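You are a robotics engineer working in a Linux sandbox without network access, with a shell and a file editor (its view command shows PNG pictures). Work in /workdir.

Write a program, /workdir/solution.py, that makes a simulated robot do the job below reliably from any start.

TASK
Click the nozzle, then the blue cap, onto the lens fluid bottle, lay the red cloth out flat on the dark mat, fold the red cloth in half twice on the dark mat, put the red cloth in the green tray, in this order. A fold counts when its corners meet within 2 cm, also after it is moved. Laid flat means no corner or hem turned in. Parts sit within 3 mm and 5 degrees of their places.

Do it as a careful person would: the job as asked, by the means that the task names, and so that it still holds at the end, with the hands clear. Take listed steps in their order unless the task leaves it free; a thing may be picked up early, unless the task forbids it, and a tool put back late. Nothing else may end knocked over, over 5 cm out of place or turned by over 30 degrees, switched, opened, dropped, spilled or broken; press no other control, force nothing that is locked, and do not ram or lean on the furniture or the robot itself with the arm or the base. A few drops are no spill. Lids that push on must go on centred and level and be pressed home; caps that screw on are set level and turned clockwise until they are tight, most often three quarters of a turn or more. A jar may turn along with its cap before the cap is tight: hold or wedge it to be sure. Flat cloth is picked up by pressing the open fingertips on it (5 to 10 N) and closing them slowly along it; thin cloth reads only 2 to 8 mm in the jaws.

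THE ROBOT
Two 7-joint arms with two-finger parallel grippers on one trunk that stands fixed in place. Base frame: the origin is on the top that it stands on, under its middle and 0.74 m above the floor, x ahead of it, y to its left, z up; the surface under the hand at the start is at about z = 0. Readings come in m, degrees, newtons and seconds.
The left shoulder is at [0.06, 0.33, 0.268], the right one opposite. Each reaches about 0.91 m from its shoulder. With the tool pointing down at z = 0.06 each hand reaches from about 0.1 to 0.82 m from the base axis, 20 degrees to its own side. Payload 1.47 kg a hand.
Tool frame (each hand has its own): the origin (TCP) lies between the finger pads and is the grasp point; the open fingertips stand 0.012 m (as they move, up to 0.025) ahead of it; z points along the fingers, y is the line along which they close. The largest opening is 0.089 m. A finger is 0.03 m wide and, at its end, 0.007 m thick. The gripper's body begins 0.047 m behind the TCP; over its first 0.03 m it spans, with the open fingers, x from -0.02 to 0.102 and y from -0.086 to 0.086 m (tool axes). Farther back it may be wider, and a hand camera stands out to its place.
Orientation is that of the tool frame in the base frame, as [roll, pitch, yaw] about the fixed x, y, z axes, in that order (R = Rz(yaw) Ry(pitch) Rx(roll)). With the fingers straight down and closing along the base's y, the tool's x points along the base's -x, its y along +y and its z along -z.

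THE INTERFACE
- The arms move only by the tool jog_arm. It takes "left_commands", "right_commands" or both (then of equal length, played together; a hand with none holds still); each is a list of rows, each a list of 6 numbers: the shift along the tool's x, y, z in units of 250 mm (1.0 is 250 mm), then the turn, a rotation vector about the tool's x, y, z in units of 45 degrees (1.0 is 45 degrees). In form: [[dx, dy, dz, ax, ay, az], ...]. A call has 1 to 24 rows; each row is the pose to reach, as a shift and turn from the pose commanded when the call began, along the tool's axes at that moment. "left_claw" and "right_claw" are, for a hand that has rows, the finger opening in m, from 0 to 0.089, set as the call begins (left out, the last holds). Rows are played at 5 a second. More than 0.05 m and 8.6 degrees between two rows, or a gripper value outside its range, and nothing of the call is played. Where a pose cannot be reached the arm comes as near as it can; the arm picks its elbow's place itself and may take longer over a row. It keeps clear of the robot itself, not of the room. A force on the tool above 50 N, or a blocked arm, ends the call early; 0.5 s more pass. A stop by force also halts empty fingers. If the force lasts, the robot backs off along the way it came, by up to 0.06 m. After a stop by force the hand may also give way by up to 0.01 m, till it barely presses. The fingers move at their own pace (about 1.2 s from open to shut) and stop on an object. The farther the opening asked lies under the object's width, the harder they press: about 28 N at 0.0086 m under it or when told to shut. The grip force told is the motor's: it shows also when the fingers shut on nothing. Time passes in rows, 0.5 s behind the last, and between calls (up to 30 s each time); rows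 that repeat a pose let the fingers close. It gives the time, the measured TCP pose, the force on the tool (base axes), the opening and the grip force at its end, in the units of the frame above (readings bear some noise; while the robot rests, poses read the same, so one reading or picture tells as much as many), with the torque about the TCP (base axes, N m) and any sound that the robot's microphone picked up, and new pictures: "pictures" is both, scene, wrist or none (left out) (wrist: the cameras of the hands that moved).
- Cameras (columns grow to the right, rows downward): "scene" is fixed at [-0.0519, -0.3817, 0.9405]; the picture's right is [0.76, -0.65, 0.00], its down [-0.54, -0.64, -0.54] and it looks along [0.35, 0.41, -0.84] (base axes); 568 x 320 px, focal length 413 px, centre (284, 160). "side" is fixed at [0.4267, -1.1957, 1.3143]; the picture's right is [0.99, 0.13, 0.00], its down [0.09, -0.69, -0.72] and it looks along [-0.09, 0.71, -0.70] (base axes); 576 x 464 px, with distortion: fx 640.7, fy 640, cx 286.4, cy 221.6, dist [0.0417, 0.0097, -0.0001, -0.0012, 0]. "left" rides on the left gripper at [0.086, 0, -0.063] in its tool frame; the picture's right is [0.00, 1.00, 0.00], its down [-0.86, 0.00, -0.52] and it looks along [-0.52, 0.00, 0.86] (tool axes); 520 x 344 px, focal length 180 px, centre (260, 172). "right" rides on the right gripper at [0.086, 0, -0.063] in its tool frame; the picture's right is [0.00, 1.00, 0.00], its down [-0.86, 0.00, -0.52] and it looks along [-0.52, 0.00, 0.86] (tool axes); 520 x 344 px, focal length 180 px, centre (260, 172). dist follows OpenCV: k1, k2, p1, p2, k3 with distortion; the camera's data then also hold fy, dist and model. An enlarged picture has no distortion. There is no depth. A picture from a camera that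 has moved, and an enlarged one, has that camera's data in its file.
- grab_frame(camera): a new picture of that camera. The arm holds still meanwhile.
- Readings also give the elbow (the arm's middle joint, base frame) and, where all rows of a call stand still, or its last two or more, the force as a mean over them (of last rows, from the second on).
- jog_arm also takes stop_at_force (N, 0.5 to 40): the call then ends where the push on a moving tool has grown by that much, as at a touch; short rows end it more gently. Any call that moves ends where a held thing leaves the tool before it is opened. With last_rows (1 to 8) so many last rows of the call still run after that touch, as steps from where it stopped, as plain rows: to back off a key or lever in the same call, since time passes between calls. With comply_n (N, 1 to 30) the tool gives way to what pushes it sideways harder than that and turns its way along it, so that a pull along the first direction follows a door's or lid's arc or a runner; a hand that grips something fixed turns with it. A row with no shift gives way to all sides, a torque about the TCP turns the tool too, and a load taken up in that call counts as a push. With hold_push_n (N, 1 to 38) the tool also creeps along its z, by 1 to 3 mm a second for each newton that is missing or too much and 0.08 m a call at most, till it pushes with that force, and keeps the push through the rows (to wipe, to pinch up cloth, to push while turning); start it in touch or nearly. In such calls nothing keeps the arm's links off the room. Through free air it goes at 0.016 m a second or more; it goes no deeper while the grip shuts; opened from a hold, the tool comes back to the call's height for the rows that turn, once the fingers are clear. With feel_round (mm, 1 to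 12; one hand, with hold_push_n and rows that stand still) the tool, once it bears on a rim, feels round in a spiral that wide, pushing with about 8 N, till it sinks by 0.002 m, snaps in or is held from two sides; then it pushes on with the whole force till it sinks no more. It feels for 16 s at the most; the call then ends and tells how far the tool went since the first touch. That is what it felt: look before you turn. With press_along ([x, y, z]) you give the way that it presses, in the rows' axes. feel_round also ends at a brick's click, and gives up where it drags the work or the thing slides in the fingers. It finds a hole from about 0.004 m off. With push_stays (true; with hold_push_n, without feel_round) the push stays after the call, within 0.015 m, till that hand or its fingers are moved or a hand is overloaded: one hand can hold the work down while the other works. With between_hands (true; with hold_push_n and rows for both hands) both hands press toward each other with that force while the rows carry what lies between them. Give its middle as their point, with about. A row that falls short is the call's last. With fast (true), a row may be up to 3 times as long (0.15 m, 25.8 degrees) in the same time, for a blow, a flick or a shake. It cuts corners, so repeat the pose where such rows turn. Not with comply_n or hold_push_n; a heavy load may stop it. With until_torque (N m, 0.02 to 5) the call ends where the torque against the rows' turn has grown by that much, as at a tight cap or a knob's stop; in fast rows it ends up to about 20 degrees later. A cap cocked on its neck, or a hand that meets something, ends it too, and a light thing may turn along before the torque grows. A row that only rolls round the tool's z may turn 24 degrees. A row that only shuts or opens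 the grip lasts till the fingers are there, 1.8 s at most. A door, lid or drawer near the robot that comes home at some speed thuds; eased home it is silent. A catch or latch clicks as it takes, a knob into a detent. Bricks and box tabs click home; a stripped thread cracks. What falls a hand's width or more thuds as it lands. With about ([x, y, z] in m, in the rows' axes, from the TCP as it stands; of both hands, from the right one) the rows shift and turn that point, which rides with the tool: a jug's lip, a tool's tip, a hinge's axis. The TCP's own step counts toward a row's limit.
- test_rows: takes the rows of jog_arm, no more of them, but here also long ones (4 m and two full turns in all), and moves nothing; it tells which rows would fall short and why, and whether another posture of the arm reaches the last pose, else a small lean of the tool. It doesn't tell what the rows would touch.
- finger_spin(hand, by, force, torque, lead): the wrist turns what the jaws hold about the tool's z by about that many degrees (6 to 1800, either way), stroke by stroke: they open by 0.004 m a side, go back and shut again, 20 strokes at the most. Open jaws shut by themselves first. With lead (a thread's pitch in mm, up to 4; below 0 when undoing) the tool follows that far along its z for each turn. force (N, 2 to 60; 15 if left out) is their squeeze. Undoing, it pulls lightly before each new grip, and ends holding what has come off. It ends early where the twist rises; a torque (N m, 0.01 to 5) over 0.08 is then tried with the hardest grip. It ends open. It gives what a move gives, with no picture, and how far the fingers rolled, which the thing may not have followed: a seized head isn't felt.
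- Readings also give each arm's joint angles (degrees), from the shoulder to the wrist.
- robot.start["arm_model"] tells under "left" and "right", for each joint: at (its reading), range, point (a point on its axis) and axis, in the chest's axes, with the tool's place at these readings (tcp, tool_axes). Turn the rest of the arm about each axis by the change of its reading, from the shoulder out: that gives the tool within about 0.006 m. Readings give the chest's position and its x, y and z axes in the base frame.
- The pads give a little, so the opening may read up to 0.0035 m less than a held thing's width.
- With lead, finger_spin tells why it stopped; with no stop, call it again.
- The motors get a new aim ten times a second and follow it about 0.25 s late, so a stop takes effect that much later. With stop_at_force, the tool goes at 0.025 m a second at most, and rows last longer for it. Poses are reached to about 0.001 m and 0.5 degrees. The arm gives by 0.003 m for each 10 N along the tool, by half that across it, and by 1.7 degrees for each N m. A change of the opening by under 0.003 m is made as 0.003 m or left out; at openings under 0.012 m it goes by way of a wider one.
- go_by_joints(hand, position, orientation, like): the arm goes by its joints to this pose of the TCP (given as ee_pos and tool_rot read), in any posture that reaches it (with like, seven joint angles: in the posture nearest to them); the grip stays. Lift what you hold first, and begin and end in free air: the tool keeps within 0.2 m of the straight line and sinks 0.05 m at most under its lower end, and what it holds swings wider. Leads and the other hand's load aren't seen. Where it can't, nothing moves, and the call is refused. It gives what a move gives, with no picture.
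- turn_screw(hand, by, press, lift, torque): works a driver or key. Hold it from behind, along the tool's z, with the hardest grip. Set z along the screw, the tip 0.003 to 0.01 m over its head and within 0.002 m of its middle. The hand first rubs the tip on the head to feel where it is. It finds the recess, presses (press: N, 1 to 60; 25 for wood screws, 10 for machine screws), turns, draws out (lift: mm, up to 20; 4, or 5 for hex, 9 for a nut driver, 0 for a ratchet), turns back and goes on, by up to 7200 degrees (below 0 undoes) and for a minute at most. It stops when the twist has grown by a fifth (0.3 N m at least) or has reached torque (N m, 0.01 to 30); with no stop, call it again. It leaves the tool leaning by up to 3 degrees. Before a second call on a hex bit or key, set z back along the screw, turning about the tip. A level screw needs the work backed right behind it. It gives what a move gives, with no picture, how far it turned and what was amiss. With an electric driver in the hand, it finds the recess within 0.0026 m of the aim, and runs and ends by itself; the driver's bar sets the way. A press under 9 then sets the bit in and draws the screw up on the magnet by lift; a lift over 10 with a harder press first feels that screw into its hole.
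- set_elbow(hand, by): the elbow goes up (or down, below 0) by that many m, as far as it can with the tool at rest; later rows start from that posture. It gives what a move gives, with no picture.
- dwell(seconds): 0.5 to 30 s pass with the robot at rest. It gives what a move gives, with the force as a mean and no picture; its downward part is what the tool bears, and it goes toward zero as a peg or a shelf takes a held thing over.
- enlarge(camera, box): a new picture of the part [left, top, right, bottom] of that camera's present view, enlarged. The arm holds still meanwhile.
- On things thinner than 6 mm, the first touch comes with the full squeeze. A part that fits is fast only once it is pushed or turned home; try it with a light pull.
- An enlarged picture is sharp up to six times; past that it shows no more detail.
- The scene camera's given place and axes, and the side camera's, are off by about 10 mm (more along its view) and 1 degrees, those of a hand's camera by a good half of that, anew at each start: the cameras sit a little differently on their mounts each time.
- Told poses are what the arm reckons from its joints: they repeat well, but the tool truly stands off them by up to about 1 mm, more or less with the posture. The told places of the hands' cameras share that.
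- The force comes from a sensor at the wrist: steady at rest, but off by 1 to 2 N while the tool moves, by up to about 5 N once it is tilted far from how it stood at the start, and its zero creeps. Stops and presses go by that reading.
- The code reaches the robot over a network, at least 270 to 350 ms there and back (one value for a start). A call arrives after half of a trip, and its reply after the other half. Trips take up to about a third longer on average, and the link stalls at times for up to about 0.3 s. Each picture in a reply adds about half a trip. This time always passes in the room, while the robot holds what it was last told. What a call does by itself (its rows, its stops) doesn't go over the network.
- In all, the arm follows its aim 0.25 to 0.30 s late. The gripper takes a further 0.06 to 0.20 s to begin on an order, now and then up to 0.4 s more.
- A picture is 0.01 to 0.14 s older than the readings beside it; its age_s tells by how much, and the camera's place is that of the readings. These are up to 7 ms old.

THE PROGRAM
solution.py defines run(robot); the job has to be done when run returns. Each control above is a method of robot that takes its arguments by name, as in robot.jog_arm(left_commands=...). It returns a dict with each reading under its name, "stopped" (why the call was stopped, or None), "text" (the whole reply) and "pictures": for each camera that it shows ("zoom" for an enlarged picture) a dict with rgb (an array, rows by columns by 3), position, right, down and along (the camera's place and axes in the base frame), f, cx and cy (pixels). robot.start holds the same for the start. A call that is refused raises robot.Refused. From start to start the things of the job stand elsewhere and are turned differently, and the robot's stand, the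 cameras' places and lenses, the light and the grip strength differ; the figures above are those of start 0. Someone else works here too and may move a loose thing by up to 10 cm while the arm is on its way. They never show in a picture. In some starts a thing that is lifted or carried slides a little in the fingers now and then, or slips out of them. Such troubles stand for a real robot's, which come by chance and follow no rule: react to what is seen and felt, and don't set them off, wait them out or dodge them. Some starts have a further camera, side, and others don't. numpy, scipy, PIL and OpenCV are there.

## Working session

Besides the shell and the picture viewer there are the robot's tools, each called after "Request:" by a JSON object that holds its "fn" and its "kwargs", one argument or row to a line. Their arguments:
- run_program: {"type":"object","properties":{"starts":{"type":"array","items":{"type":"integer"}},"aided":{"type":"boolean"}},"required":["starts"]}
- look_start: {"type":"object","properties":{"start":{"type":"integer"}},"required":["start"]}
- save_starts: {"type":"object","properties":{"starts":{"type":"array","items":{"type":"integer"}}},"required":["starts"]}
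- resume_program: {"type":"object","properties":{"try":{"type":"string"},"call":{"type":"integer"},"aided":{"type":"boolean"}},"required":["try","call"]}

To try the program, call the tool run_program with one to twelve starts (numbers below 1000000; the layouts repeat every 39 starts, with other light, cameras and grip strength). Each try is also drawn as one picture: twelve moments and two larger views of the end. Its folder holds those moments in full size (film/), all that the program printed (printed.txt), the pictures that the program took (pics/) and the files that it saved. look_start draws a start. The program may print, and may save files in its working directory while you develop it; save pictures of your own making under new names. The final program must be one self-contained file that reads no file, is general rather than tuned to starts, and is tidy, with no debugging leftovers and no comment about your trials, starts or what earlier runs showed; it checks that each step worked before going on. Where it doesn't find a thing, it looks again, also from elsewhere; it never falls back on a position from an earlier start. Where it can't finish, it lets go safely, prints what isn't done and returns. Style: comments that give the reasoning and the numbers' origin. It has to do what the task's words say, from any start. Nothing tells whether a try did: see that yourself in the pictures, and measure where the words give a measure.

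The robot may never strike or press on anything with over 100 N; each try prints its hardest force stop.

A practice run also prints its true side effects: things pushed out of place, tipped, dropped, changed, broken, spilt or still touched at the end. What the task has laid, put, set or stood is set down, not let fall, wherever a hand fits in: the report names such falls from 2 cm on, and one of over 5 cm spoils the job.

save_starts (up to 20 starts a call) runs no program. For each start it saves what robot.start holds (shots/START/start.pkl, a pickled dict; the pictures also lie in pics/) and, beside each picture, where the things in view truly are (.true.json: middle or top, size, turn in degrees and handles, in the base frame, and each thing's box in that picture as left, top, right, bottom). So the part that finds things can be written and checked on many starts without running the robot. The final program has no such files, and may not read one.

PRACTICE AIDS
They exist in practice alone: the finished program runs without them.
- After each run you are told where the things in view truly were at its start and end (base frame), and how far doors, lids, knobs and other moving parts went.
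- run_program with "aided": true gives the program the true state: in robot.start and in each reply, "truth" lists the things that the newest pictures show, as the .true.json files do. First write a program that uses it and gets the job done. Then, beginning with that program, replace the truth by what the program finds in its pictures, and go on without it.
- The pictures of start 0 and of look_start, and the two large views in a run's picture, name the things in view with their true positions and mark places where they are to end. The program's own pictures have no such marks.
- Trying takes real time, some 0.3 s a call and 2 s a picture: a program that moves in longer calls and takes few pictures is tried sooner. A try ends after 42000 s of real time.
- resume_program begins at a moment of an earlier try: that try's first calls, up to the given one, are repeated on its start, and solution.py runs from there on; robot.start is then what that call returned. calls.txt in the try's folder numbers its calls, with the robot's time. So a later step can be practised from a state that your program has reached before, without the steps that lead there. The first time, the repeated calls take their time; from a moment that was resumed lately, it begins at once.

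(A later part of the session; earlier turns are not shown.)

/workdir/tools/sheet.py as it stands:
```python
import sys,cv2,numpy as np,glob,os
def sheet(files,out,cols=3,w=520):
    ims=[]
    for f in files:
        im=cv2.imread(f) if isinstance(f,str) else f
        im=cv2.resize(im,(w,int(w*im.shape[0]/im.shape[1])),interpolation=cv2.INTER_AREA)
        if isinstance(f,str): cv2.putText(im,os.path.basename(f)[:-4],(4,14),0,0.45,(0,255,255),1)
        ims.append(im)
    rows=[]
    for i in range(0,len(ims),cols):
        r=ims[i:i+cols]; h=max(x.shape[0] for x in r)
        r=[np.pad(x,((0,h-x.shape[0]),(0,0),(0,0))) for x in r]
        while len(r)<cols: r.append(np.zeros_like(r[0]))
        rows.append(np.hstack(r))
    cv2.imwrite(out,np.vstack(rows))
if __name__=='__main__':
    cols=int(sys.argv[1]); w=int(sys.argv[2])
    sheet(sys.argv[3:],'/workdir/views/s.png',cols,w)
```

Request:
{"fn": "run_program", "kwargs": {
  "starts": [20,30,31,33,34,35,36,37,38,12,3,22],
  "aided": true
}}

```text
start 20: the program ran to its end; ended at 602 s after 351 calls; force stops 0; side effects: none; picture: runs/091_start20/film.png
truly, at the start (base frame, m): lens fluid bottle middle [0.197, -0.103, 0.037], turned -117.0 degrees; white dropper nozzle middle [0.064, 0.121, 0.014], turned 164.0 degrees; blue dropper cap middle [0.327, -0.097, 0.01], turned -135.0 degrees; red cloth middle [0.253, -0.249, 0.016], its own corners [[0.167, -0.185, 0.01], [0.219, -0.231, 0.001], [0.233, -0.377, 0.001], [0.378, -0.242, 0.001]], 31% lying open; dark mat top [0.355, 0.23, 0.0], turned 90.0 degrees; cloth tray top [0.495, -0.1, 0.004], turned -78.0 degrees; green tray middle [0.495, -0.1, 0.011], turned -78.0 degrees
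truly, at the end (base frame, m): lens fluid bottle middle [0.193, -0.102, 0.037], turned -121.0 degrees; white dropper nozzle middle [0.193, -0.102, 0.08], turned 130.0 degrees; blue dropper cap middle [0.193, -0.102, 0.088], turned -101.0 degrees; red cloth middle [0.5, -0.084, 0.007], its own corners [[0.429, -0.016, 0.006], [0.422, -0.018, 0.007], [0.423, -0.026, 0.009], [0.424, -0.028, 0.005]], 27% lying open; dark mat top [0.355, 0.23, 0.0], turned 90.0 degrees; cloth tray top [0.495, -0.1, 0.004], turned -78.0 degrees; folded green t-shirt middle [0.255, 0.601, 0.03], turned -89.0 degrees; folded orange t-shirt middle [0.261, 0.607, 0.01], turned -91.0 degrees; pegged wooden platter middle [0.255, -0.57, 0.019], turned -90.0 degrees; small yellow t-shirt middle [0.538, 0.62, 0.035], its own corners (two of the hem, then the upper outer ends) [[0.441, 0.599, 0.002], [0.531, 0.585, 0.001], [0.61, 0.549, 0.001], [0.504, 0.718, 0.001]], the middle of its top edge [0.636, 0.659, 0.008], 23% lying open; nylon glide ring middle [0.07, -0.495, 0.006], turned 90.0 degrees; green tray middle [0.495, -0.1, 0.011], turned -78.0 degrees; brass collar middle [0.07, -0.585, 0.004], turned 90.0 degrees
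| flat6 S6 P27 P17 T13 t601

start 30: the program ran to its end; ended at 480 s after 373 calls; force stops 0; side effects: none; picture: runs/091_start30/film.png
truly, at the start (base frame, m): lens fluid bottle middle [0.123, -0.231, 0.037], turned -6.0 degrees; white dropper nozzle middle [0.243, -0.155, 0.014], turned 179.0 degrees; blue dropper cap middle [0.093, -0.019, 0.01], turned 173.0 degrees; red cloth middle [0.27, -0.357, 0.017], its own corners [[0.2, -0.29, 0.006], [0.227, -0.347, 0.001], [0.264, -0.483, 0.001], [0.262, -0.361, 0.033]], 22% lying open; dark mat top [0.405, 0.13, 0.0], turned 90.0 degrees; cloth tray top [0.446, -0.148, 0.004], turned -100.0 degrees; green tray middle [0.446, -0.148, 0.011], turned -100.0 degrees; pegged wooden platter middle [0.305, -0.67, 0.019], turned -90.0 degrees
truly, at the end (base frame, m): lens fluid bottle middle [0.123, -0.231, 0.037], turned -6.0 degrees; white dropper nozzle middle [0.229, -0.273, 0.017], turned 171.0 degrees; blue dropper cap middle [0.093, -0.019, 0.01], turned 173.0 degrees; red cloth middle [0.27, -0.358, 0.017], its own corners [[0.202, -0.292, 0.001], [0.227, -0.347, 0.001], [0.264, -0.483, 0.001], [0.262, -0.362, 0.033]], 22% lying open; dark mat top [0.405, 0.13, 0.0], turned 90.0 degrees; cloth tray top [0.446, -0.148, 0.004], turned -100.0 degrees; folded green t-shirt middle [0.305, 0.501, 0.03], turned -89.0 degrees; folded orange t-shirt middle [0.311, 0.507, 0.01], turned -91.0 degrees; green tray middle [0.446, -0.148, 0.011], turned -100.0 degrees; small yellow t-shirt middle [0.588, 0.52, 0.035], its own corners (two of the hem, then the upper outer ends) [[0.491, 0.499, 0.002], [0.581, 0.485, 0.001], [0.66, 0.45, 0.001], [0.554, 0.618, 0.001]], the middle of its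 top edge [0.686, 0.559, 0.008], 23% lying open; pegged wooden platter middle [0.305, -0.67, 0.019], turned -90.0 degrees; nylon glide ring middle [0.12, -0.595, 0.006], turned 90.0 degrees
Stopped: the nozzle would not click onto the bottle. Not done: click the nozzle onto the bottle; click the blue cap on; lay the cloth out flat; fold the cloth twice; put the cloth in the tray.
t480

start 31: the program ran to its end; ended at 767 s after 432 calls; force stops 0; side effects: none; picture: runs/091_start31/film.png
truly, at the start (base frame, m): lens fluid bottle middle [0.098, 0.026, 0.037], turned -87.0 degrees; white dropper nozzle middle [0.296, -0.107, 0.014], turned -61.0 degrees; blue dropper cap middle [0.172, -0.053, 0.01], turned 162.0 degrees; red cloth middle [0.258, -0.307, 0.016], its own corners [[0.182, -0.226, 0.009], [0.21, -0.287, 0.001], [0.251, -0.443, 0.001], [0.322, -0.288, 0.013]], 27% lying open; dark mat top [0.405, 0.18, 0.0], turned 90.0 degrees; cloth tray top [0.543, -0.151, 0.004], turned -98.0 degrees; green tray middle [0.543, -0.151, 0.011], turned -98.0 degrees
truly, at the end (base frame, m): lens fluid bottle middle [0.097, 0.023, 0.037], turned -86.0 degrees; white dropper nozzle middle [0.097, 0.023, 0.08], turned -67.0 degrees; blue dropper cap middle [0.097, 0.023, 0.088], turned -151.0 degrees; red cloth middle [0.544, -0.139, 0.007], its own corners [[0.48, -0.06, 0.013], [0.485, -0.069, 0.005], [0.495, -0.057, 0.005], [0.481, -0.058, 0.007]], 27% lying open; dark mat top [0.405, 0.18, 0.0], turned 90.0 degrees; cloth tray top [0.543, -0.151, 0.004], turned -98.0 degrees; folded green t-shirt middle [0.305, 0.551, 0.03], turned -89.0 degrees; folded orange t-shirt middle [0.311, 0.557, 0.01], turned -91.0 degrees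; pegged wooden platter middle [0.305, -0.62, 0.019], turned -90.0 degrees; nylon glide ring middle [0.12, -0.545, 0.006], turned 90.0 degrees; small yellow t-shirt middle [0.588, 0.57, 0.035], its own corners (two of the hem, then the upper outer ends) [[0.491, 0.549, 0.002], [0.581, 0.535, 0.001], [0.66, 0.5, 0.001], [0.554, 0.668, 0.001]], the middle of its top edge [0.686, 0.609, 0.008], 23% lying open; green tray middle [0.543, -0.151, 0.011], turned -98.0 degrees; brass collar middle [0.12, -0.635, 0.004], turned 90.0 degrees
| flat8 S8 P17! P19! T17 t767

start 33: the program ran to its end; ended at 694 s after 393 calls; force stops 0; side effects: none; picture: runs/091_start33/film.png
truly, at the start (base frame, m): lens fluid bottle middle [0.121, -0.115, 0.037], turned 77.0 degrees; white dropper nozzle middle [0.272, -0.083, 0.014], turned -160.0 degrees; blue dropper cap middle [0.169, -0.054, 0.01], turned -62.0 degrees; red cloth middle [0.303, -0.299, 0.016], its own corners [[0.217, -0.235, 0.01], [0.269, -0.281, 0.001], [0.283, -0.427, 0.001], [0.428, -0.292, 0.001]], 31% lying open; dark mat top [0.405, 0.18, 0.0], turned 90.0 degrees; cloth tray top [0.574, -0.094, 0.004], turned -107.0 degrees; green tray middle [0.574, -0.094, 0.011], turned -107.0 degrees
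truly, at the end (base frame, m): lens fluid bottle middle [0.124, -0.118, 0.037], turned 76.0 degrees; white dropper nozzle middle [0.124, -0.118, 0.08], turned -136.0 degrees; blue dropper cap middle [0.124, -0.118, 0.088], turned -61.0 degrees; red cloth middle [0.578, -0.081, 0.007], its own corners [[0.54, 0.01, 0.006], [0.53, 0.011, 0.009], [0.524, 0.004, 0.008], [0.531, -0.002, 0.005]], 28% lying open; dark mat top [0.405, 0.18, 0.0], turned 90.0 degrees; cloth tray top [0.574, -0.094, 0.004], turned -107.0 degrees; folded green t-shirt middle [0.305, 0.551, 0.03], turned -89.0 degrees; folded orange t-shirt middle [0.311, 0.557, 0.01], turned -91.0 degrees; pegged wooden platter middle [0.305, -0.62, 0.019], turned -90.0 degrees; nylon glide ring middle [0.12, -0.545, 0.006], turned 90.0 degrees; small yellow t-shirt middle [0.588, 0.57, 0.035], its own corners (two of the hem, then the upper outer ends) [[0.491, 0.549, 0.002], [0.581, 0.535, 0.001], [0.66, 0.5, 0.001], [0.554, 0.668, 0.001]], the middle of its top edge [0.686, 0.609, 0.008], 23% lying open; brass collar middle [0.12, -0.635, 0.004], turned 90.0 degrees
| flat7 S5 P16! P14 T17! t693

start 34: the program ran to its end; ended at 979 s after 528 calls; force stops 0; side effects: none; picture: runs/091_start34/film.png
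truly, at the start (base frame, m): lens fluid bottle middle [0.283, -0.112, 0.037], turned 14.0 degrees; white dropper nozzle middle [0.097, 0.067, 0.014], turned 58.0 degrees; blue dropper cap middle [0.157, -0.095, 0.01], turned -1.0 degrees; red cloth middle [0.22, -0.252, 0.014], its own corners [[0.15, -0.183, 0.002], [0.15, -0.251, 0.001], [0.228, -0.393, 0.001], [0.31, -0.227, 0.001]], 29% lying open; dark mat top [0.355, 0.23, 0.0], turned 90.0 degrees; cloth tray top [0.509, -0.05, 0.004], turned -110.0 degrees; green tray middle [0.509, -0.05, 0.011], turned -110.0 degrees; pegged wooden platter middle [0.255, -0.57, 0.019], turned -90.0 degrees
truly, at the end (base frame, m): lens fluid bottle middle [0.279, -0.111, 0.037], turned 13.0 degrees; white dropper nozzle middle [0.279, -0.111, 0.08], turned 29.0 degrees; blue dropper cap middle [0.279, -0.111, 0.088], turned -29.0 degrees; red cloth middle [0.511, -0.039, 0.007], its own corners [[0.468, 0.051, 0.007], [0.464, 0.047, 0.013], [0.458, 0.043, 0.005], [0.469, 0.051, 0.005]], 27% lying open; dark mat top [0.355, 0.23, 0.0], turned 90.0 degrees; cloth tray top [0.509, -0.05, 0.004], turned -110.0 degrees; folded green t-shirt middle [0.255, 0.601, 0.03], turned -89.0 degrees; folded orange t-shirt middle [0.261, 0.606, 0.01], turned -91.0 degrees; pegged wooden platter middle [0.255, -0.57, 0.019], turned -90.0 degrees; small yellow t-shirt middle [0.539, 0.62, 0.035], its own corners (two of the hem, then the upper outer ends) [[0.441, 0.598, 0.002], [0.531, 0.584, 0.001], [0.61, 0.549, 0.001], [0.504, 0.718, 0.001]], the middle of its top edge [0.636, 0.659, 0.008], 23% lying open; nylon glide ring middle [0.07, -0.495, 0.006], turned 90.0 degrees; brass collar middle [0.07, -0.585, 0.004], turned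 90.0 degrees
| flat11 S8 P23! P18! T14 t979

start 35: the program ran to its end; ended at 939 s after 516 calls; force stops 0; side effects: none; picture: runs/091_start35/film.png
truly, at the start (base frame, m): lens fluid bottle middle [0.37, -0.113, 0.037], turned -103.0 degrees; white dropper nozzle middle [0.28, -0.042, 0.014], turned -37.0 degrees; blue dropper cap middle [0.242, -0.115, 0.01], turned -2.0 degrees; red cloth middle [0.271, -0.26, 0.018], its own corners [[0.191, -0.195, 0.001], [0.169, -0.27, 0.001], [0.256, -0.396, 0.001], [0.376, -0.234, 0.001]], 31% lying open; dark mat top [0.405, 0.23, 0.0], turned 90.0 degrees; cloth tray top [0.572, -0.104, 0.004], turned -72.0 degrees; green tray middle [0.572, -0.104, 0.011], turned -72.0 degrees; pegged wooden platter middle [0.305, -0.57, 0.019], turned -90.0 degrees
truly, at the end (base frame, m): lens fluid bottle middle [0.369, -0.114, 0.037], turned -106.0 degrees; white dropper nozzle middle [0.369, -0.114, 0.08], turned -101.0 degrees; blue dropper cap middle [0.369, -0.114, 0.088], turned -38.0 degrees; red cloth middle [0.468, 0.148, 0.007], its own corners [[0.487, 0.063, 0.002], [0.528, 0.071, 0.005], [0.533, 0.058, 0.001], [0.471, 0.049, 0.001]], 30% lying open; dark mat top [0.405, 0.23, 0.0], turned 90.0 degrees; cloth tray top [0.572, -0.104, 0.004], turned -72.0 degrees; folded green t-shirt middle [0.305, 0.601, 0.03], turned -89.0 degrees; folded orange t-shirt middle [0.311, 0.607, 0.01], turned -91.0 degrees; pegged wooden platter middle [0.305, -0.57, 0.019], turned -90.0 degrees; nylon glide ring middle [0.12, -0.495, 0.006], turned 90.0 degrees; small yellow t-shirt middle [0.588, 0.62, 0.035], its own corners (two of the hem, then the upper outer ends) [[0.491, 0.599,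 0.002], [0.581, 0.585, 0.001], [0.66, 0.55, 0.001], [0.554, 0.718, 0.001]], the middle of its top edge [0.686, 0.659, 0.008], 23% lying open; brass collar middle [0.12, -0.585, 0.004], turned 90.0 degrees
Trying again: the second fold is askew
Trying again: the second fold is askew
Stopped: time. Not done: lay the cloth out flat; fold the cloth twice; put the cloth in the tray.
| flat6 S7 P59! | flat6 S11 P63! t939

start 36: the program ran to its end; ended at 666 s after 392 calls; force stops 0; side effects: none; picture: runs/091_start36/film.png
truly, at the start (base frame, m): lens fluid bottle middle [0.385, -0.124, 0.037], turned 16.0 degrees; white dropper nozzle middle [0.111, -0.026, 0.014], turned 110.0 degrees; blue dropper cap middle [0.329, -0.202, 0.01], turned -148.0 degrees; red cloth middle [0.282, -0.301, 0.015], its own corners [[0.203, -0.234, 0.005], [0.159, -0.28, 0.015], [0.276, -0.434, 0.001], [0.416, -0.336, 0.001]], 33% lying open; dark mat top [0.405, 0.18, 0.0], turned 90.0 degrees; cloth tray top [0.58, -0.223, 0.004], turned -87.0 degrees; green tray middle [0.58, -0.223, 0.011], turned -87.0 degrees; pegged wooden platter middle [0.305, -0.62, 0.019], turned -90.0 degrees; window handle middle [0.779, -0.543, 0.537], turned to 0.0 degrees (shut 0.0, open 90.0)
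truly, at the end (base frame, m): lens fluid bottle middle [0.382, -0.122, 0.037], turned 15.0 degrees; white dropper nozzle middle [0.382, -0.122, 0.08], turned 77.0 degrees; blue dropper cap middle [0.382, -0.122, 0.088], turned -16.0 degrees; red cloth middle [0.591, -0.214, 0.008], its own corners [[0.552, -0.123, 0.005], [0.543, -0.126, 0.005], [0.543, -0.126, 0.006], [0.549, -0.131, 0.005]], 26% lying open; dark mat top [0.405, 0.18, 0.0], turned 90.0 degrees; cloth tray top [0.58, -0.223, 0.004], turned -87.0 degrees; folded green t-shirt middle [0.305, 0.551, 0.03], turned -89.0 degrees; folded orange t-shirt middle [0.311, 0.557, 0.01], turned -91.0 degrees; pegged wooden platter middle [0.305, -0.62, 0.019], turned -90.0 degrees; nylon glide ring middle [0.12, -0.545, 0.006], turned 90.0 degrees; small yellow t-shirt middle [0.588, 0.57, 0.035], its own corners (two of the hem, then the upper outer ends) [[0.491, 0.549, 0.002], [0.581, 0.535, 0.001], [0.66, 0.5, 0.001], [0.554, 0.668, 0.001]], the middle of its top edge [0.686, 0.609, 0.008], 23% lying open; green tray middle [0.58, -0.223, 0.011], turned -87.0 degrees; brass collar middle [0.12, -0.635, 0.004], turned 90.0 degrees
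truly, parts that move: window handle turns from 0 (shut) to 90 (open) degrees: 0 at the start, 0 to 0 on the way, 0 at the end
| flat5 S5 P25! P24! P11 T10 t666

start 37: the program ran to its end; ended at 948 s after 506 calls; force stops 0; side effects: none; picture: runs/091_start37/film.png
truly, at the start (base frame, m): lens fluid bottle middle [0.319, -0.064, 0.037], turned 151.0 degrees; white dropper nozzle middle [0.175, -0.124, 0.014], turned 44.0 degrees; blue dropper cap middle [0.09, 0.076, 0.01], turned -45.0 degrees; red cloth middle [0.303, -0.249, 0.016], its own corners [[0.217, -0.185, 0.01], [0.269, -0.231, 0.001], [0.283, -0.377, 0.001], [0.428, -0.242, 0.001]], 31% lying open; dark mat top [0.405, 0.23, 0.0], turned 90.0 degrees; cloth tray top [0.599, -0.119, 0.004], turned -83.0 degrees; green tray middle [0.599, -0.119, 0.011], turned -83.0 degrees
truly, at the end (base frame, m): lens fluid bottle middle [0.315, -0.062, 0.037], turned 150.0 degrees; white dropper nozzle middle [0.315, -0.062, 0.08], turned 19.0 degrees; blue dropper cap middle [0.315, -0.062, 0.088], turned -88.0 degrees; red cloth middle [0.606, -0.105, 0.008], its own corners [[0.574, -0.014, 0.014], [0.56, -0.016, 0.017], [0.558, -0.017, 0.017], [0.568, -0.019, 0.005]], 27% lying open; dark mat top [0.405, 0.23, 0.0], turned 90.0 degrees; cloth tray top [0.599, -0.119, 0.004], turned -83.0 degrees; folded green t-shirt middle [0.305, 0.601, 0.03], turned -89.0 degrees; folded orange t-shirt middle [0.311, 0.607, 0.01], turned -91.0 degrees; pegged wooden platter middle [0.305, -0.57, 0.019], turned -90.0 degrees; nylon glide ring middle [0.12, -0.495, 0.006], turned 90.0 degrees; small yellow t-shirt middle [0.588, 0.62, 0.035], its own corners (two of the hem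, then the upper outer ends) [[0.491, 0.599, 0.002], [0.581, 0.585, 0.001], [0.66, 0.55, 0.001], [0.554, 0.718, 0.001]], the middle of its top edge [0.686, 0.659, 0.008], 23% lying open; brass collar middle [0.12, -0.585, 0.004], turned 90.0 degrees
| flat12 S6 P17! P13 T17! t947

start 38: the program ran to its end; ended at 831 s after 468 calls; force stops 1, the hardest at 92 N; side effects: none; picture: runs/091_start38/film.png
truly, at the start (base frame, m): lens fluid bottle middle [0.168, -0.115, 0.037], turned -144.0 degrees; white dropper nozzle middle [0.365, -0.062, 0.014], turned -147.0 degrees; blue dropper cap middle [0.271, -0.108, 0.01], turned -80.0 degrees; red cloth middle [0.303, -0.249, 0.016], its own corners [[0.217, -0.185, 0.01], [0.269, -0.231, 0.001], [0.283, -0.377, 0.001], [0.428, -0.242, 0.001]], 31% lying open; dark mat top [0.405, 0.23, 0.0], turned 90.0 degrees; cloth tray top [0.586, -0.086, 0.004], turned -80.0 degrees; green tray middle [0.586, -0.086, 0.011], turned -80.0 degrees
truly, at the end (base frame, m): lens fluid bottle middle [0.164, -0.115, 0.037], turned -144.0 degrees; white dropper nozzle middle [0.164, -0.115, 0.08], turned -96.0 degrees; blue dropper cap middle [0.164, -0.115, 0.088], turned -71.0 degrees; red cloth middle [0.593, -0.074, 0.008], its own corners [[0.54, 0.007, 0.006], [0.526, 0.003, 0.007], [0.528, 0.001, 0.008], [0.542, 0.003, 0.005]], 27% lying open; dark mat top [0.405, 0.23, 0.0], turned 90.0 degrees; cloth tray top [0.586, -0.086, 0.004], turned -80.0 degrees; folded green t-shirt middle [0.305, 0.601, 0.03], turned -89.0 degrees; folded orange t-shirt middle [0.311, 0.607, 0.01], turned -91.0 degrees; pegged wooden platter middle [0.305, -0.57, 0.019], turned -90.0 degrees; nylon glide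 ring middle [0.12, -0.495, 0.006], turned 90.0 degrees; small yellow t-shirt middle [0.588, 0.62, 0.035], its own corners (two of the hem, then the upper outer ends) [[0.491, 0.599, 0.002], [0.581, 0.585, 0.001], [0.66, 0.55, 0.001], [0.554, 0.718, 0.001]], the middle of its top edge [0.686, 0.659, 0.008], 23% lying open; brass collar middle [0.12, -0.585, 0.004], turned 90.0 degrees
| flat7 S3 P15! P21! P18! P17! T16! t831

start 12: the program ran to its end; ended at 930 s after 524 calls; force stops 0; side effects: none; picture: runs/091_start12/film.png
truly, at the start (base frame, m): lens fluid bottle middle [0.277, -0.048, 0.037], turned 26.0 degrees; white dropper nozzle middle [0.088, -0.145, 0.014], turned -46.0 degrees; blue dropper cap middle [0.262, -0.133, 0.01], turned 2.0 degrees; red cloth middle [0.252, -0.249, 0.016], its own corners [[0.167, -0.185, 0.011], [0.219, -0.231, 0.001], [0.233, -0.377, 0.001], [0.367, -0.237, 0.001]], 30% lying open; dark mat top [0.355, 0.23, 0.0], turned 90.0 degrees; cloth tray top [0.472, -0.157, 0.004], turned -85.0 degrees; green tray middle [0.472, -0.157, 0.011], turned -85.0 degrees
truly, at the end (base frame, m): lens fluid bottle middle [0.276, -0.052, 0.037], turned 25.0 degrees; white dropper nozzle middle [0.276, -0.052, 0.08], turned -76.0 degrees; blue dropper cap middle [0.276, -0.052, 0.088], turned 31.0 degrees; red cloth middle [0.479, 0.18, 0.002], its own corners [[0.622, 0.027, 0.001], [0.343, 0.052, 0.013], [0.334, 0.327, 0.001], [0.609, 0.323, 0.007]], 92% lying open; dark mat top [0.355, 0.23, 0.0], turned 90.0 degrees; cloth tray top [0.471, -0.152, 0.004], turned -82.0 degrees; folded green t-shirt middle [0.255, 0.601, 0.03], turned -89.0 degrees; folded orange t-shirt middle [0.261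, 0.607, 0.01], turned -91.0 degrees; pegged wooden platter middle [0.255, -0.57, 0.019], turned -90.0 degrees; small yellow t-shirt middle [0.538, 0.62, 0.035], its own corners (two of the hem, then the upper outer ends) [[0.441, 0.599, 0.002], [0.531, 0.585, 0.001], [0.61, 0.549, 0.001], [0.504, 0.718, 0.001]], the middle of its top edge [0.636, 0.659, 0.008], 23% lying open; green tray middle [0.471, -0.152, 0.011], turned -82.0 degrees; nylon glide ring middle [0.07, -0.495, 0.006], turned 90.0 degrees; brass collar middle [0.07, -0.585, 0.004], turned 90.0 degrees
Stopped: time. Not done: lay the cloth out flat; fold the cloth twice; put the cloth in the tray.
t930

start 3: the program ran to its end; ended at 632 s after 366 calls; force stops 0; side effects: none; picture: runs/091_start3/film.png
truly, at the start (base frame, m): lens fluid bottle middle [0.364, -0.093, 0.037], turned 169.0 degrees; white dropper nozzle middle [0.146, -0.059, 0.014], turned 163.0 degrees; blue dropper cap middle [0.216, -0.139, 0.01], turned -54.0 degrees; red cloth middle [0.258, -0.297, 0.015], its own corners [[0.187, -0.221, 0.002], [0.149, -0.289, 0.017], [0.249, -0.437, 0.001], [0.346, -0.272, 0.001]], 31% lying open; dark mat top [0.405, 0.18, 0.0], turned 90.0 degrees; cloth tray top [0.601, -0.198, 0.004], turned -91.0 degrees; green tray middle [0.601, -0.198, 0.011], turned -91.0 degrees; pegged wooden platter middle [0.305, -0.62, 0.019], turned -90.0 degrees
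truly, at the end (base frame, m): lens fluid bottle middle [0.362, -0.094, 0.037], turned 164.0 degrees; white dropper nozzle middle [0.362, -0.094, 0.08], turned 137.0 degrees; blue dropper cap middle [0.362, -0.094, 0.088], turned -72.0 degrees; red cloth middle [0.612, -0.191, 0.008], its own corners [[0.566, -0.099, 0.005], [0.584, -0.108, 0.005], [0.58, -0.099, 0.005], [0.573, -0.097, 0.005]], 27% lying open; dark mat top [0.405, 0.18, 0.0], turned 90.0 degrees; cloth tray top [0.601, -0.198, 0.004], turned -91.0 degrees; folded green t-shirt middle [0.305, 0.551, 0.03], turned -89.0 degrees; folded orange t-shirt middle [0.311, 0.557, 0.01], turned -91.0 degrees; pegged wooden platter middle [0.305, -0.62, 0.019], turned -90.0 degrees; nylon glide ring middle [0.12, -0.545, 0.006], turned 90.0 degrees; small yellow t-shirt middle [0.588, 0.57, 0.035], its own corners (two of the hem, then the upper outer ends) [[0.491, 0.549, 0.002], [0.581, 0.535, 0.001], [0.66, 0.5, 0.001], [0.554, 0.668, 0.001]], the middle of its top edge [0.686, 0.609, 0.008], 23% lying open; green tray middle [0.601, -0.198, 0.011], turned -91.0 degrees; brass collar middle [0.12, -0.635, 0.004], turned 90.0 degrees
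| flat6 S4 P20! P18! P16! T20 t632

start 22: the program ran to its end; ended at 931 s after 544 calls; force stops 0; side effects: none; picture: runs/091_start22/film.png
truly, at the start (base frame, m): lens fluid bottle middle [0.323, -0.135, 0.037], turned 177.0 degrees; white dropper nozzle middle [0.348, -0.072, 0.014], turned -137.0 degrees; blue dropper cap middle [0.226, -0.105, 0.01], turned 157.0 degrees; red cloth middle [0.261, -0.256, 0.019], its own corners [[0.176, -0.188, 0.001], [0.228, -0.244, 0.001], [0.259, -0.371, 0.001], [0.386, -0.28, 0.001]], 28% lying open; dark mat top [0.405, 0.23, 0.0], turned 90.0 degrees; cloth tray top [0.514, -0.052, 0.004], turned -93.0 degrees; green tray middle [0.514, -0.052, 0.011], turned -93.0 degrees
truly, at the end (base frame, m): lens fluid bottle middle [0.321, -0.137, 0.037], turned 177.0 degrees; white dropper nozzle middle [0.321, -0.137, 0.08], turned -142.0 degrees; blue dropper cap middle [0.321, -0.137, 0.088], turned 69.0 degrees; red cloth middle [0.375, 0.294, 0.003], its own corners [[0.504, 0.138, 0.003], [0.53, 0.419, 0.006], [0.244, 0.446, 0.003], [0.229, 0.161, 0.001]], 91% lying open; dark mat top [0.405, 0.23, 0.0], turned 90.0 degrees; cloth tray top [0.514, -0.052, 0.004], turned -93.0 degrees; folded green t-shirt middle [0.305, 0.601, 0.03], turned -89.0 degrees; folded orange t-shirt middle [0.311, 0.607, 0.01], turned -91.0 degrees; pegged wooden platter middle [0.305, -0.57, 0.019], turned -90.0 degrees; nylon glide ring middle [0.12, -0.495, 0.006], turned 90.0 degrees; small yellow t-shirt middle [0.588, 0.62, 0.035], its own corners (two of the hem, then the upper outer ends) [[0.491, 0.599, 0.002], [0.581, 0.585, 0.001], [0.66, 0.55, 0.001], [0.554, 0.718, 0.001]], the middle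 of its top edge [0.686, 0.659, 0.008], 23% lying open; brass collar middle [0.12, -0.585, 0.004], turned 90.0 degrees
Trying again: the second fold is askew
Stopped: time. Not done: lay the cloth out flat; fold the cloth twice; put the cloth in the tray.
| flat5 S16 A11 A17 P61! t931
```

```bash
cd /workdir; grep -n "above 50\|force on the tool \(rose\|went\|exceed\)\|blocked" runs/091_start38/log.txt | cut -c1-500 | head; echo; grep -v "^  #" runs/091_start30/log.txt | cut -c1-200 | head -70
```

```text
CALIB 0.1202452847035147 [0.4062 0.1292] [0.4487 0.4985] {'left': array([ 0.006 , -0.0001, -0.0025, -0.    ,  0.0025, -0.0034]), 'right': array([ 0.0033,  0.01  , -0.0072,  0.0068, -0.0004,  0.0076])}
TRAY [ 0.4462 -0.147 ] -10.007980346679688 [0.2268 0.2234] ([0.446, -0.148, 0.011], -100.0, 0)
VARIANT 3158
SAW 0 bottle find z0.35 share 0.81 0.40 err [1.2 2.3 0. ] axis 0 0 true 0
SAW 1 blue cap find z0.35 share 1.00 0.54 err [ 2.3 -0.4  0. ] axis 0 0 true 0
OPEN [0. 0. 0. 0. 0. 0. 0. 0.]
SAW 2 nozzle find z0.35 share 1.00 0.53 err [2.  0.3 0. ] axis 0 0 true 0
PLAN 0.004 [ 0.2492 -0.1507  0.0312] 43 [-11.6146 -11.0046] [ 0.1273 -0.2238  0.1042] 58
SAW 3 nozzle find z0.16 share 0.94 0.52 err [1.9 0.7 0. ] axis 0 0 true 0
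SAW 4 nozzle find z0.16 share 0.94 0.51 err [1.7 0.8 0. ] axis 0 0 true 0
SAW 5 nozzle held z0.06 share 1.00 0.52 err [ 0.9  0.3 -1.5] axis 0 0 true 0
SAW 6 bottle find z0.35 share 0.96 0.52 err [0.7 0.5 0. ] axis 0 0 true 0
SAW 7 blue cap find z0.35 share 1.00 0.53 err [1.5 0.2 0. ] axis 0 0 true 0
OPEN [0. 0. 0. 0. 0. 0. 0. 0.]
SAW 8 nozzle find z0.35 share 0.21 0.16 err [ 12.1 142.6  -7. ] axis 124 132 true 12
SAW 9 nozzle find z0.35 share 0.98 0.52 err [ 1.6 -2.6 -3. ] axis 0 0 true 12
PLAN -0.015 [ 0.2332 -0.2781  0.0309] -42 [-7.3949  6.7317] [ 0.1257 -0.2274  0.1039] 57
SAW 10 nozzle find z0.17 share 0.56 0.34 err [ 11.2 -14.2  -3. ] axis 0 0 true 12
SAW 11 bottle find z0.35 share 0.96 0.52 err [0.7 0.6 0. ] axis 0 0 true 0
SAW 12 blue cap find z0.35 share 1.00 0.53 err [1.2 0.7 0. ] axis 0 0 true 0
OPEN [0. 0. 0. 0. 0. 0. 0. 0.]
SAW 13 nozzle find z0.35 share 1.00 0.52 err [ 1.  -1.1 -3. ] axis 0 0 true 12
PLAN -0.014 [ 0.2336 -0.2786  0.0312] -52 [-9.8952 12.5732] [ 0.1268 -0.2256  0.1042] 57
SAW 14 nozzle find z0.16 share 0.59 0.36 err [ 12.5 -11.2  -3. ] axis 0 0 true 12
SAW 15 bottle find z0.35 share 0.96 0.52 err [0.3 1.1 0. ] axis 0 0 true 0
SAW 16 blue cap find z0.35 share 1.00 0.53 err [1.4 0.7 0. ] axis 0 0 true 0
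OPEN [0. 0. 0. 0. 0. 0. 0. 0.]
SAW 17 nozzle find z0.35 share 1.00 0.52 err [ 0.4 -1.4 -3. ] axis 0 0 true 12
PLAN -0.013 [ 0.233  -0.279   0.0312] -52 [-9.8866 12.5799] [ 0.1264 -0.225   0.1042] 58
SAW 18 nozzle find z0.16 share 0.58 0.35 err [ 12.8 -10.7  -3. ] axis 0 0 true 12
SAW 19 bottle find z0.35 share 0.95 0.52 err [0.4 1.1 0. ] axis 0 0 true 0
SAW 20 blue cap find z0.35 share 1.00 0.53 err [1.  0.3 0. ] axis 0 0 true 0
OPEN [0. 0. 0. 0. 0. 0. 0. 0.]
SAW 21 nozzle find z0.35 share 1.00 0.52 err [ 0.1 -1.6 -3. ] axis 0 0 true 12
PLAN -0.014 [ 0.2327 -0.2791  0.0312] -52 [-9.8829 12.5828] [ 0.1265 -0.225   0.1042] 58
SAW 22 nozzle find z0.16 share 0.58 0.36 err [ 12.6 -10.8  -3. ] axis 0 0 true 12
SAW 23 bottle find z0.35 share 0.95 0.52 err [1.  0.6 0. ] axis 0 0 true 0
SAW 24 blue cap find z0.35 share 1.00 0.53 err [1.2 0.1 0. ] axis 0 0 true 0
OPEN [0. 0. 0. 0. 0. 0. 0. 0.]
SAW 25 nozzle find z0.35 share 1.00 0.52 err [ 0.7 -1.2 -3. ] axis 0 0 true 12
PLAN -0.015 [ 0.2324 -0.2766  0.0309] -42 [-7.4567  6.6631] [ 0.1259 -0.2274  0.1039] 57
SAW 26 nozzle find z0.17 share 0.58 0.35 err [ 0.1 -1.8 -3. ] axis 0 0 true 12
SAW 27 bottle find z0.35 share 0.96 0.52 err [0.2 0.8 0. ] axis 0 0 true 0
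SAW 28 blue cap find z0.35 share 1.00 0.53 err [1.  1.1 0. ] axis 0 0 true 0
OPEN [0. 0. 0. 0. 0. 0. 0. 0.]
SAW 29 nozzle find z0.35 share 1.00 0.52 err [ 0.4 -0.8 -3. ] axis 0 0 true 12
PLAN -0.015 [ 0.233  -0.2784  0.0312] -52 [-9.9263 12.5487] [ 0.1263 -0.2253  0.1042] 58
SAW 30 nozzle find z0.16 share 0.65 0.35 err [ 11.5 -19.3  -3.5] axis 90 -96 true 12
SAW 31 bottle find z0.35 share 0.96 0.52 err [0.7 1.  0. ] axis 0 0 true 0
SAW 32 blue cap find z0.35 share 1.00 0.53 err [0.7 0.5 0. ] axis 0 0 true 0
OPEN [0. 0. 0. 0. 0. 0. 0. 0.]
SAW 33 nozzle find z0.35 share 1.00 0.52 err [ 0.9 -1.1 -3. ] axis 0 0 true 12
PLAN -0.014 [ 0.2334 -0.2786  0.0312] -52 [-9.9007 12.5688] [ 0.1268 -0.2251  0.1042] 58
SAW 34 nozzle find z0.16 share 0.57 0.35 err [ 12.2 -11.   -3. ] axis 0 0 true 12
SAW 35 bottle find z0.35 share 0.96 0.52 err [0.2 1.  0. ] axis 0 0 true 0
SAW 36 blue cap find z0.35 share 1.00 0.53 err [0.9 0.8 0. ] axis 0 0 true 0
OPEN [0. 0. 0. 0. 0. 0. 0. 0.]
SAW 37 nozzle find z0.35 share 0.98 0.52 err [ 0.3 -1.2 -3. ] axis 0 0 true 12
PLAN -0.014 [ 0.2329 -0.2787  0.0312] -52 [-9.9052 12.5653] [ 0.1263 -0.2251  0.1042] 58
SAW 38 nozzle find z0.16 share 0.61 0.36 err [-0.9  0.7 -3.5] axis 90 120 true 12
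SAW 39 bottle find z0.35 share 0.95 0.52 err [0.  0.9 0. ] axis 0 0 true 0
SAW 40 blue cap find z0.35 share 1.00 0.53 err [1.4 1.  0. ] axis 0 0 true 0
OPEN [0. 0. 0. 0. 0. 0. 0. 0.]
SAW 41 nozzle find z0.35 share 0.99 0.52 err [ 0.2 -1.5 -3. ] axis 0 0 true 12
PLAN -0.014 [ 0.2328 -0.2791  0.0312] -52 [-9.8851 12.5811] [ 0.1261 -0.2252  0.1042] 58
SAW 42 nozzle find z0.16 share 0.57 0.36 err [ 12.3 -11.   -3. ] axis 0 0 true 12
SAW 43 bottle find z0.35 share 0.95 0.52 err [0.8 0.8 0. ] axis 0 0 true 0
SAW 44 blue cap find z0.35 share 1.00 0.53 err [1.7 0.4 0. ] axis 0 0 true 0
OPEN [0. 0. 0. 0. 0. 0. 0. 0.]
SAW 45 nozzle find z0.35 share 1.00 0.52 err [ 0.7 -1.4 -3. ] axis 0 0 true 12
```

```bash
cd /workdir; for s in 35 22; do echo == $s; grep "STAGE\|PINCH\|HEIGHTS\|FOLD1\|^ST \|OFF\|PACKET" runs/091_start$s/log.txt | cut -c1-190 | sed -n '/STAGE flat/,$p' | head -60; done
```

```text
== 35
STAGE flat
HEIGHTS [-1.5 -0.9  5.1  0.4] true [1, 1, 5, 1] at [46, 135, -135, -45] par [-0.0134 -0.5847]
FOLD1 125 [0.4649 0.2018] 0 tilt 35
OFF before 1 e [147, -150, 146, -148] u [147, 148, -146, -144]
PINCH [('left', 0.002, 28.1), ('right', 0.002, 28.1)]
OFF hung 1 e [3, 0, 4, -4] u [147, 147, -146, -143] z [30, 31, 33, 31] top 0.18 spread 9
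OFF laid 1 e [-146, -148, -136, -139] u [146, 143, -149, -146] z [1, 3, 1, 6] top 0.02 spread 7
OFF released 1 e [-143, -145, -133, -136] u [146, 143, -149, -146] z [1, 3, 1, 6] top 0.01 spread 7
STAGE strip spread 7 True box [151.1 299.5] miss 3.2
PACKET room 0.051 Place(middle=array([0.487 , 0.1329]), course=110, face=-1, tilt=35, floor=0.0, lead=0) yaw [36] tray -43
OFF before 2 e [148, 144, -145, -148] u [-131, -135, -139, -138]
PINCH [('left', 0.0024, 27.9)]
PINCH [('left', 0.0028, 27.4)]
ST hung   way   2  13 -11  -4 | u  -5 -26  -0  32 | z  -9   1   8   1 | OI  27 FB -26 -37 | ptp 58 spread 61 | at -13 -183 w 28
ST free   way  12   2 -12  -3 | u  -6 -25  -3  34 | z  -1   1  -1   2 | OI  28 FB -21 -40 | ptp 58 spread 59 | at  -3 -89 w 216
STAGE packet spread 59 False box [172.6 176.9] miss 14.6
PINCH [('left', 0.0016, 27.8)]
PINCH [('left', 0.002, 27.9), ('right', 0.0028, 27.9)]
PINCH [('left', 0.002, 28.6), ('right', 0.002, 27.8)]
STAGE flat
HEIGHTS [ 1.3  0.9  6.  -3.8] true [1, 1, 2, 1] at [47, 136, -133, -43] par [-0.008  -0.5942]
FOLD1 125 [0.4649 0.2018] 2 tilt 35
OFF before 1 e [140, -147, 147, -149] u [147, 143, -148, -147]
PINCH [('left', 0.002, 27.9), ('right', 0.002, 27.5)]
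OFF hung 1 e [-2, -6, 2, 0] u [150, 141, -142, -148] z [37, 31, 30, 31] top 0.179 spread 12
OFF laid 1 e [-139, -148, -136, -138] u [147, 141, -149, -151] z [1, 1, 1, 2] top 0.019 spread 11
OFF released 1 e [-136, -145, -133, -135] u [147, 141, -149, -151] z [1, 1, 1, 2] top 0.013 spread 11
STAGE strip spread 11 True box [150.2 301.1] miss 7.1
PACKET room 0.051 Place(middle=array([0.487 , 0.1329]), course=110, face=-1, tilt=35, floor=0.0, lead=0) yaw [37] tray -43
OFF before 2 e [146, 148, -144, -149] u [-135, -137, -135, -126]
PINCH [('left', 0.0016, 28.3)]
PINCH [('left', 0.0016, 27.6)]
PINCH [('left', 0.0024, 27.9)]
PINCH [('left', 0.0028, 27.6)]
ST hung   way  13  13 -15 -12 | u  28 -16 -34  22 | z   4  15  -4 -15 | OI  51 FB  18   6 | ptp 62 spread 69 | at -11 -169 w 28
ST free   way  -2  -9  -1  12 | u  26 -16 -36  26 | z   3  -0  -1  -1 | OI  51 FB  20  -0 | ptp 61 spread 63 | at   4 -88 w 216
STAGE packet spread 63 False box [173.5 185.1] miss 44.4
== 22
STAGE flat
HEIGHTS [1.7 5.9 1.4 1.1] true [1, 7, 3, 1] at [45, 135, -136, -45] par [ 0.0035 -0.5371]
FOLD1 125 [0.485  0.3007] 180 tilt 35
OFF before 1 e [145, -143, 150, -148] u [142, 144, -144, -150]
PINCH [('left', 0.002, 28.1), ('right', 0.0024, 5.6)]
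OFF hung 1 e [8, -8, 10, 6] u [139, 134, -142, -160] z [33, 36, 30, 47] top 0.179 spread 25
OFF laid 1 e [-142, -142, -119, -111] u [130, 125, -157, -169] z [1, 9, 1, 1] top 0.02 spread 15
OFF released 1 e [-140, -139, -86, -74] u [112, 105, -171, -183] z [1, 9, 1, 1] top 0.013 spread 16
STAGE strip spread 16 True box [149.6 306.5] miss 16.3
PACKET room 0.027 Place(middle=array([0.3272, 0.1703]), course=130, face=-1, tilt=35, floor=0.0, lead=0) yaw [48] tray -2
OFF before 2 e [135, 149, -147, -153] u [-137, -129, -127, -127]
PINCH [('left', 0.0015, 27.9)]
PINCH [('left', 0.002, 28.2)]
PINCH [('left', 0.002, 27.6)]
PINCH [('left', 0.0024, 28.5)]
STAGE again spread 11 True box [150.5 298.5] miss 9.8
PACKET room 0.027 Place(middle=array([0.3272, 0.1703]), course=130, face=-1, tilt=35, floor=0.0, lead=0) yaw [46] tray -2
OFF before 2 e [143, 147, -143, -150] u [-127, -122, -117, -118]
PINCH [('left', 0.0024, 27.6)]
PINCH [('left', 0.0024, 27.6)]
PINCH [('left', 0.0024, 27.6)]
PINCH [('left', 0.0024, 19.7)]
STAGE again spread 17 True box [148.8 295.1] miss 9.0
PACKET room 0.027 Place(middle=array([0.3272, 0.1703]), course=130, face=-1, tilt=35, floor=0.0, lead=0) yaw [47] tray -2
OFF before 2 e [142, 125, -140, -150] u [-137, -139, -121, -122]
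PINCH [('left', 0.0024, 28.0)]
PINCH [('left', 0.0029, 9.4)]
ST hung   way   4  22 -17  -9 | u  19 -25  -6  12 | z  -9  15   1  -9 | OI  31 FB -19   7 | ptp 44 spread 54 | at -21 -176 w 29
ST free   way  10 -11  -8   9 | u  24 -33 -12  21 | z   4  -2  -3   2 | OI  45 FB -21   4 | ptp 57 spread 61 | at -23 -171 w 216
STAGE packet spread 61 False box [164.  181.9] miss 32.1
PINCH [('left', 0.0011, 27.6)]
PINCH [('left', 0.002, 27.5), ('right', 0.0029, 28.0)]
PINCH [('left', 0.002, 27.5), ('right', 0.002, 28.3)]
```

```bash
cd /workdir; grep -n "stopped" runs/091_start38/log.txt | grep -v "as much as\|held thing" | cut -c1-700; grep -n " N" runs/091_start38/calls.txt | head -5
```

```text
367:  #373 go_by_joints t634.0 real1152 {'hand': 'left'} | l n0 [0.2152, 0.0897, 0.0139] F[1.0, 2.2, 9.7] w0.0872 g0.1 J[161, 30, -80, 159, 17, 30, 130] stops so far: 1, the hardest at 92 N / stopped (left hand): the force on the tool passed its limit at 92 N (the readings are from after the stop); the commanded pose is now the measured one
```

```bash
cd /workdir; sed -n '/SAW 4 /,/SAW 6 /p' runs/091_start30/log.txt | cut -c1-420; python3 tools/sheet.py 4 300 runs/091_start30/a_005* runs/091_start30/a_009* runs/091_start30/a_010* runs/091_start30/a_026*
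```

```text
SAW 4 nozzle find z0.16 share 0.94 0.51 err [1.7 0.8 0. ] axis 0 0 true 0
  #37 jog_arm t60.1 real46 {'stop_at_force': 8} | r n7 [0.2492, -0.1499, 0.0313] F[-0.7, 0.0, -0.9] w0.0452 g0.0 J[34, -3, 10, 157, 1, 42, -1] 
  #38 jog_arm t61.3 real47 {} | r n2 [0.2493, -0.1499, 0.0314] F[-0.6, 0.0, -1.1] w0.0452 g0.0 J[34, -3, 10, 157, 1, 42, -1] 
  #39 jog_arm t62.9 real48 {'right_claw': 0.0} | r n1 [0.2493, -0.1499, 0.0313] F[-0.6, 0.1, -0.9] w0.0261 g27.8 J[34, -3, 10, 157, 1, 42, -1] 
SAW 5 nozzle held z0.06 share 1.00 0.52 err [ 0.9  0.3 -1.5] axis 0 0 true 0
  #42 jog_arm t65.9 real52 {} | r n10 [0.2121, -0.172, 0.1546] F[-0.4, -0.1, -0.9] w0.0 g22.5 J[37, -33, 9, 157, 4, 71, -6] heard: thud / stopped in row 7 (right hand): the held thing left the tool; the commanded pose is now the measured one
  #43 jog_arm t67.7 real54 {} | r n4 [0.1272, -0.2243, 0.1535] F[-0.2, -0.2, -1.3] w0.0 g22.0 J[46, -61, 11, 170, 8, 86, -9] 
  #44 jog_arm t69.3 real55 {'right_claw': 0.045} | r n1 [0.1274, -0.2242, 0.1536] F[-0.5, 0.0, -1.4] w0.0452 g0.0 J[46, -61, 11, 170, 8, 86, -9] 
  #45 jog_arm t70.3 real56 {} | r n1 [0.1275, -0.2241, 0.165] F[-0.2, 0.1, -1.5] w0.0452 g0.0 J[46, -61, 10, 169, 7, 88, -9] 
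  #46 jog_arm t71.9 real57 {'right_claw': 0.089} | r n1 [0.1272, -0.224, 0.2004] F[-0.4, 0.0, -1.4] w0.0889 g0.1 J[45, -62, 10, 163, 6, 94, -9] 
  #47 go_by_joints t73.5 real58 {'hand': 'right'} | r n0 [0.1473, -0.2287, 0.2771] F[0.0, 0.4, 0.4] w0.0889 g0.1 J[48, -94, 0, 163, 1, 96, -1] 
SAW 6 bottle find z0.35 share 0.96 0.52 err [0.7 0.5 0. ] axis 0 0 true 0
```

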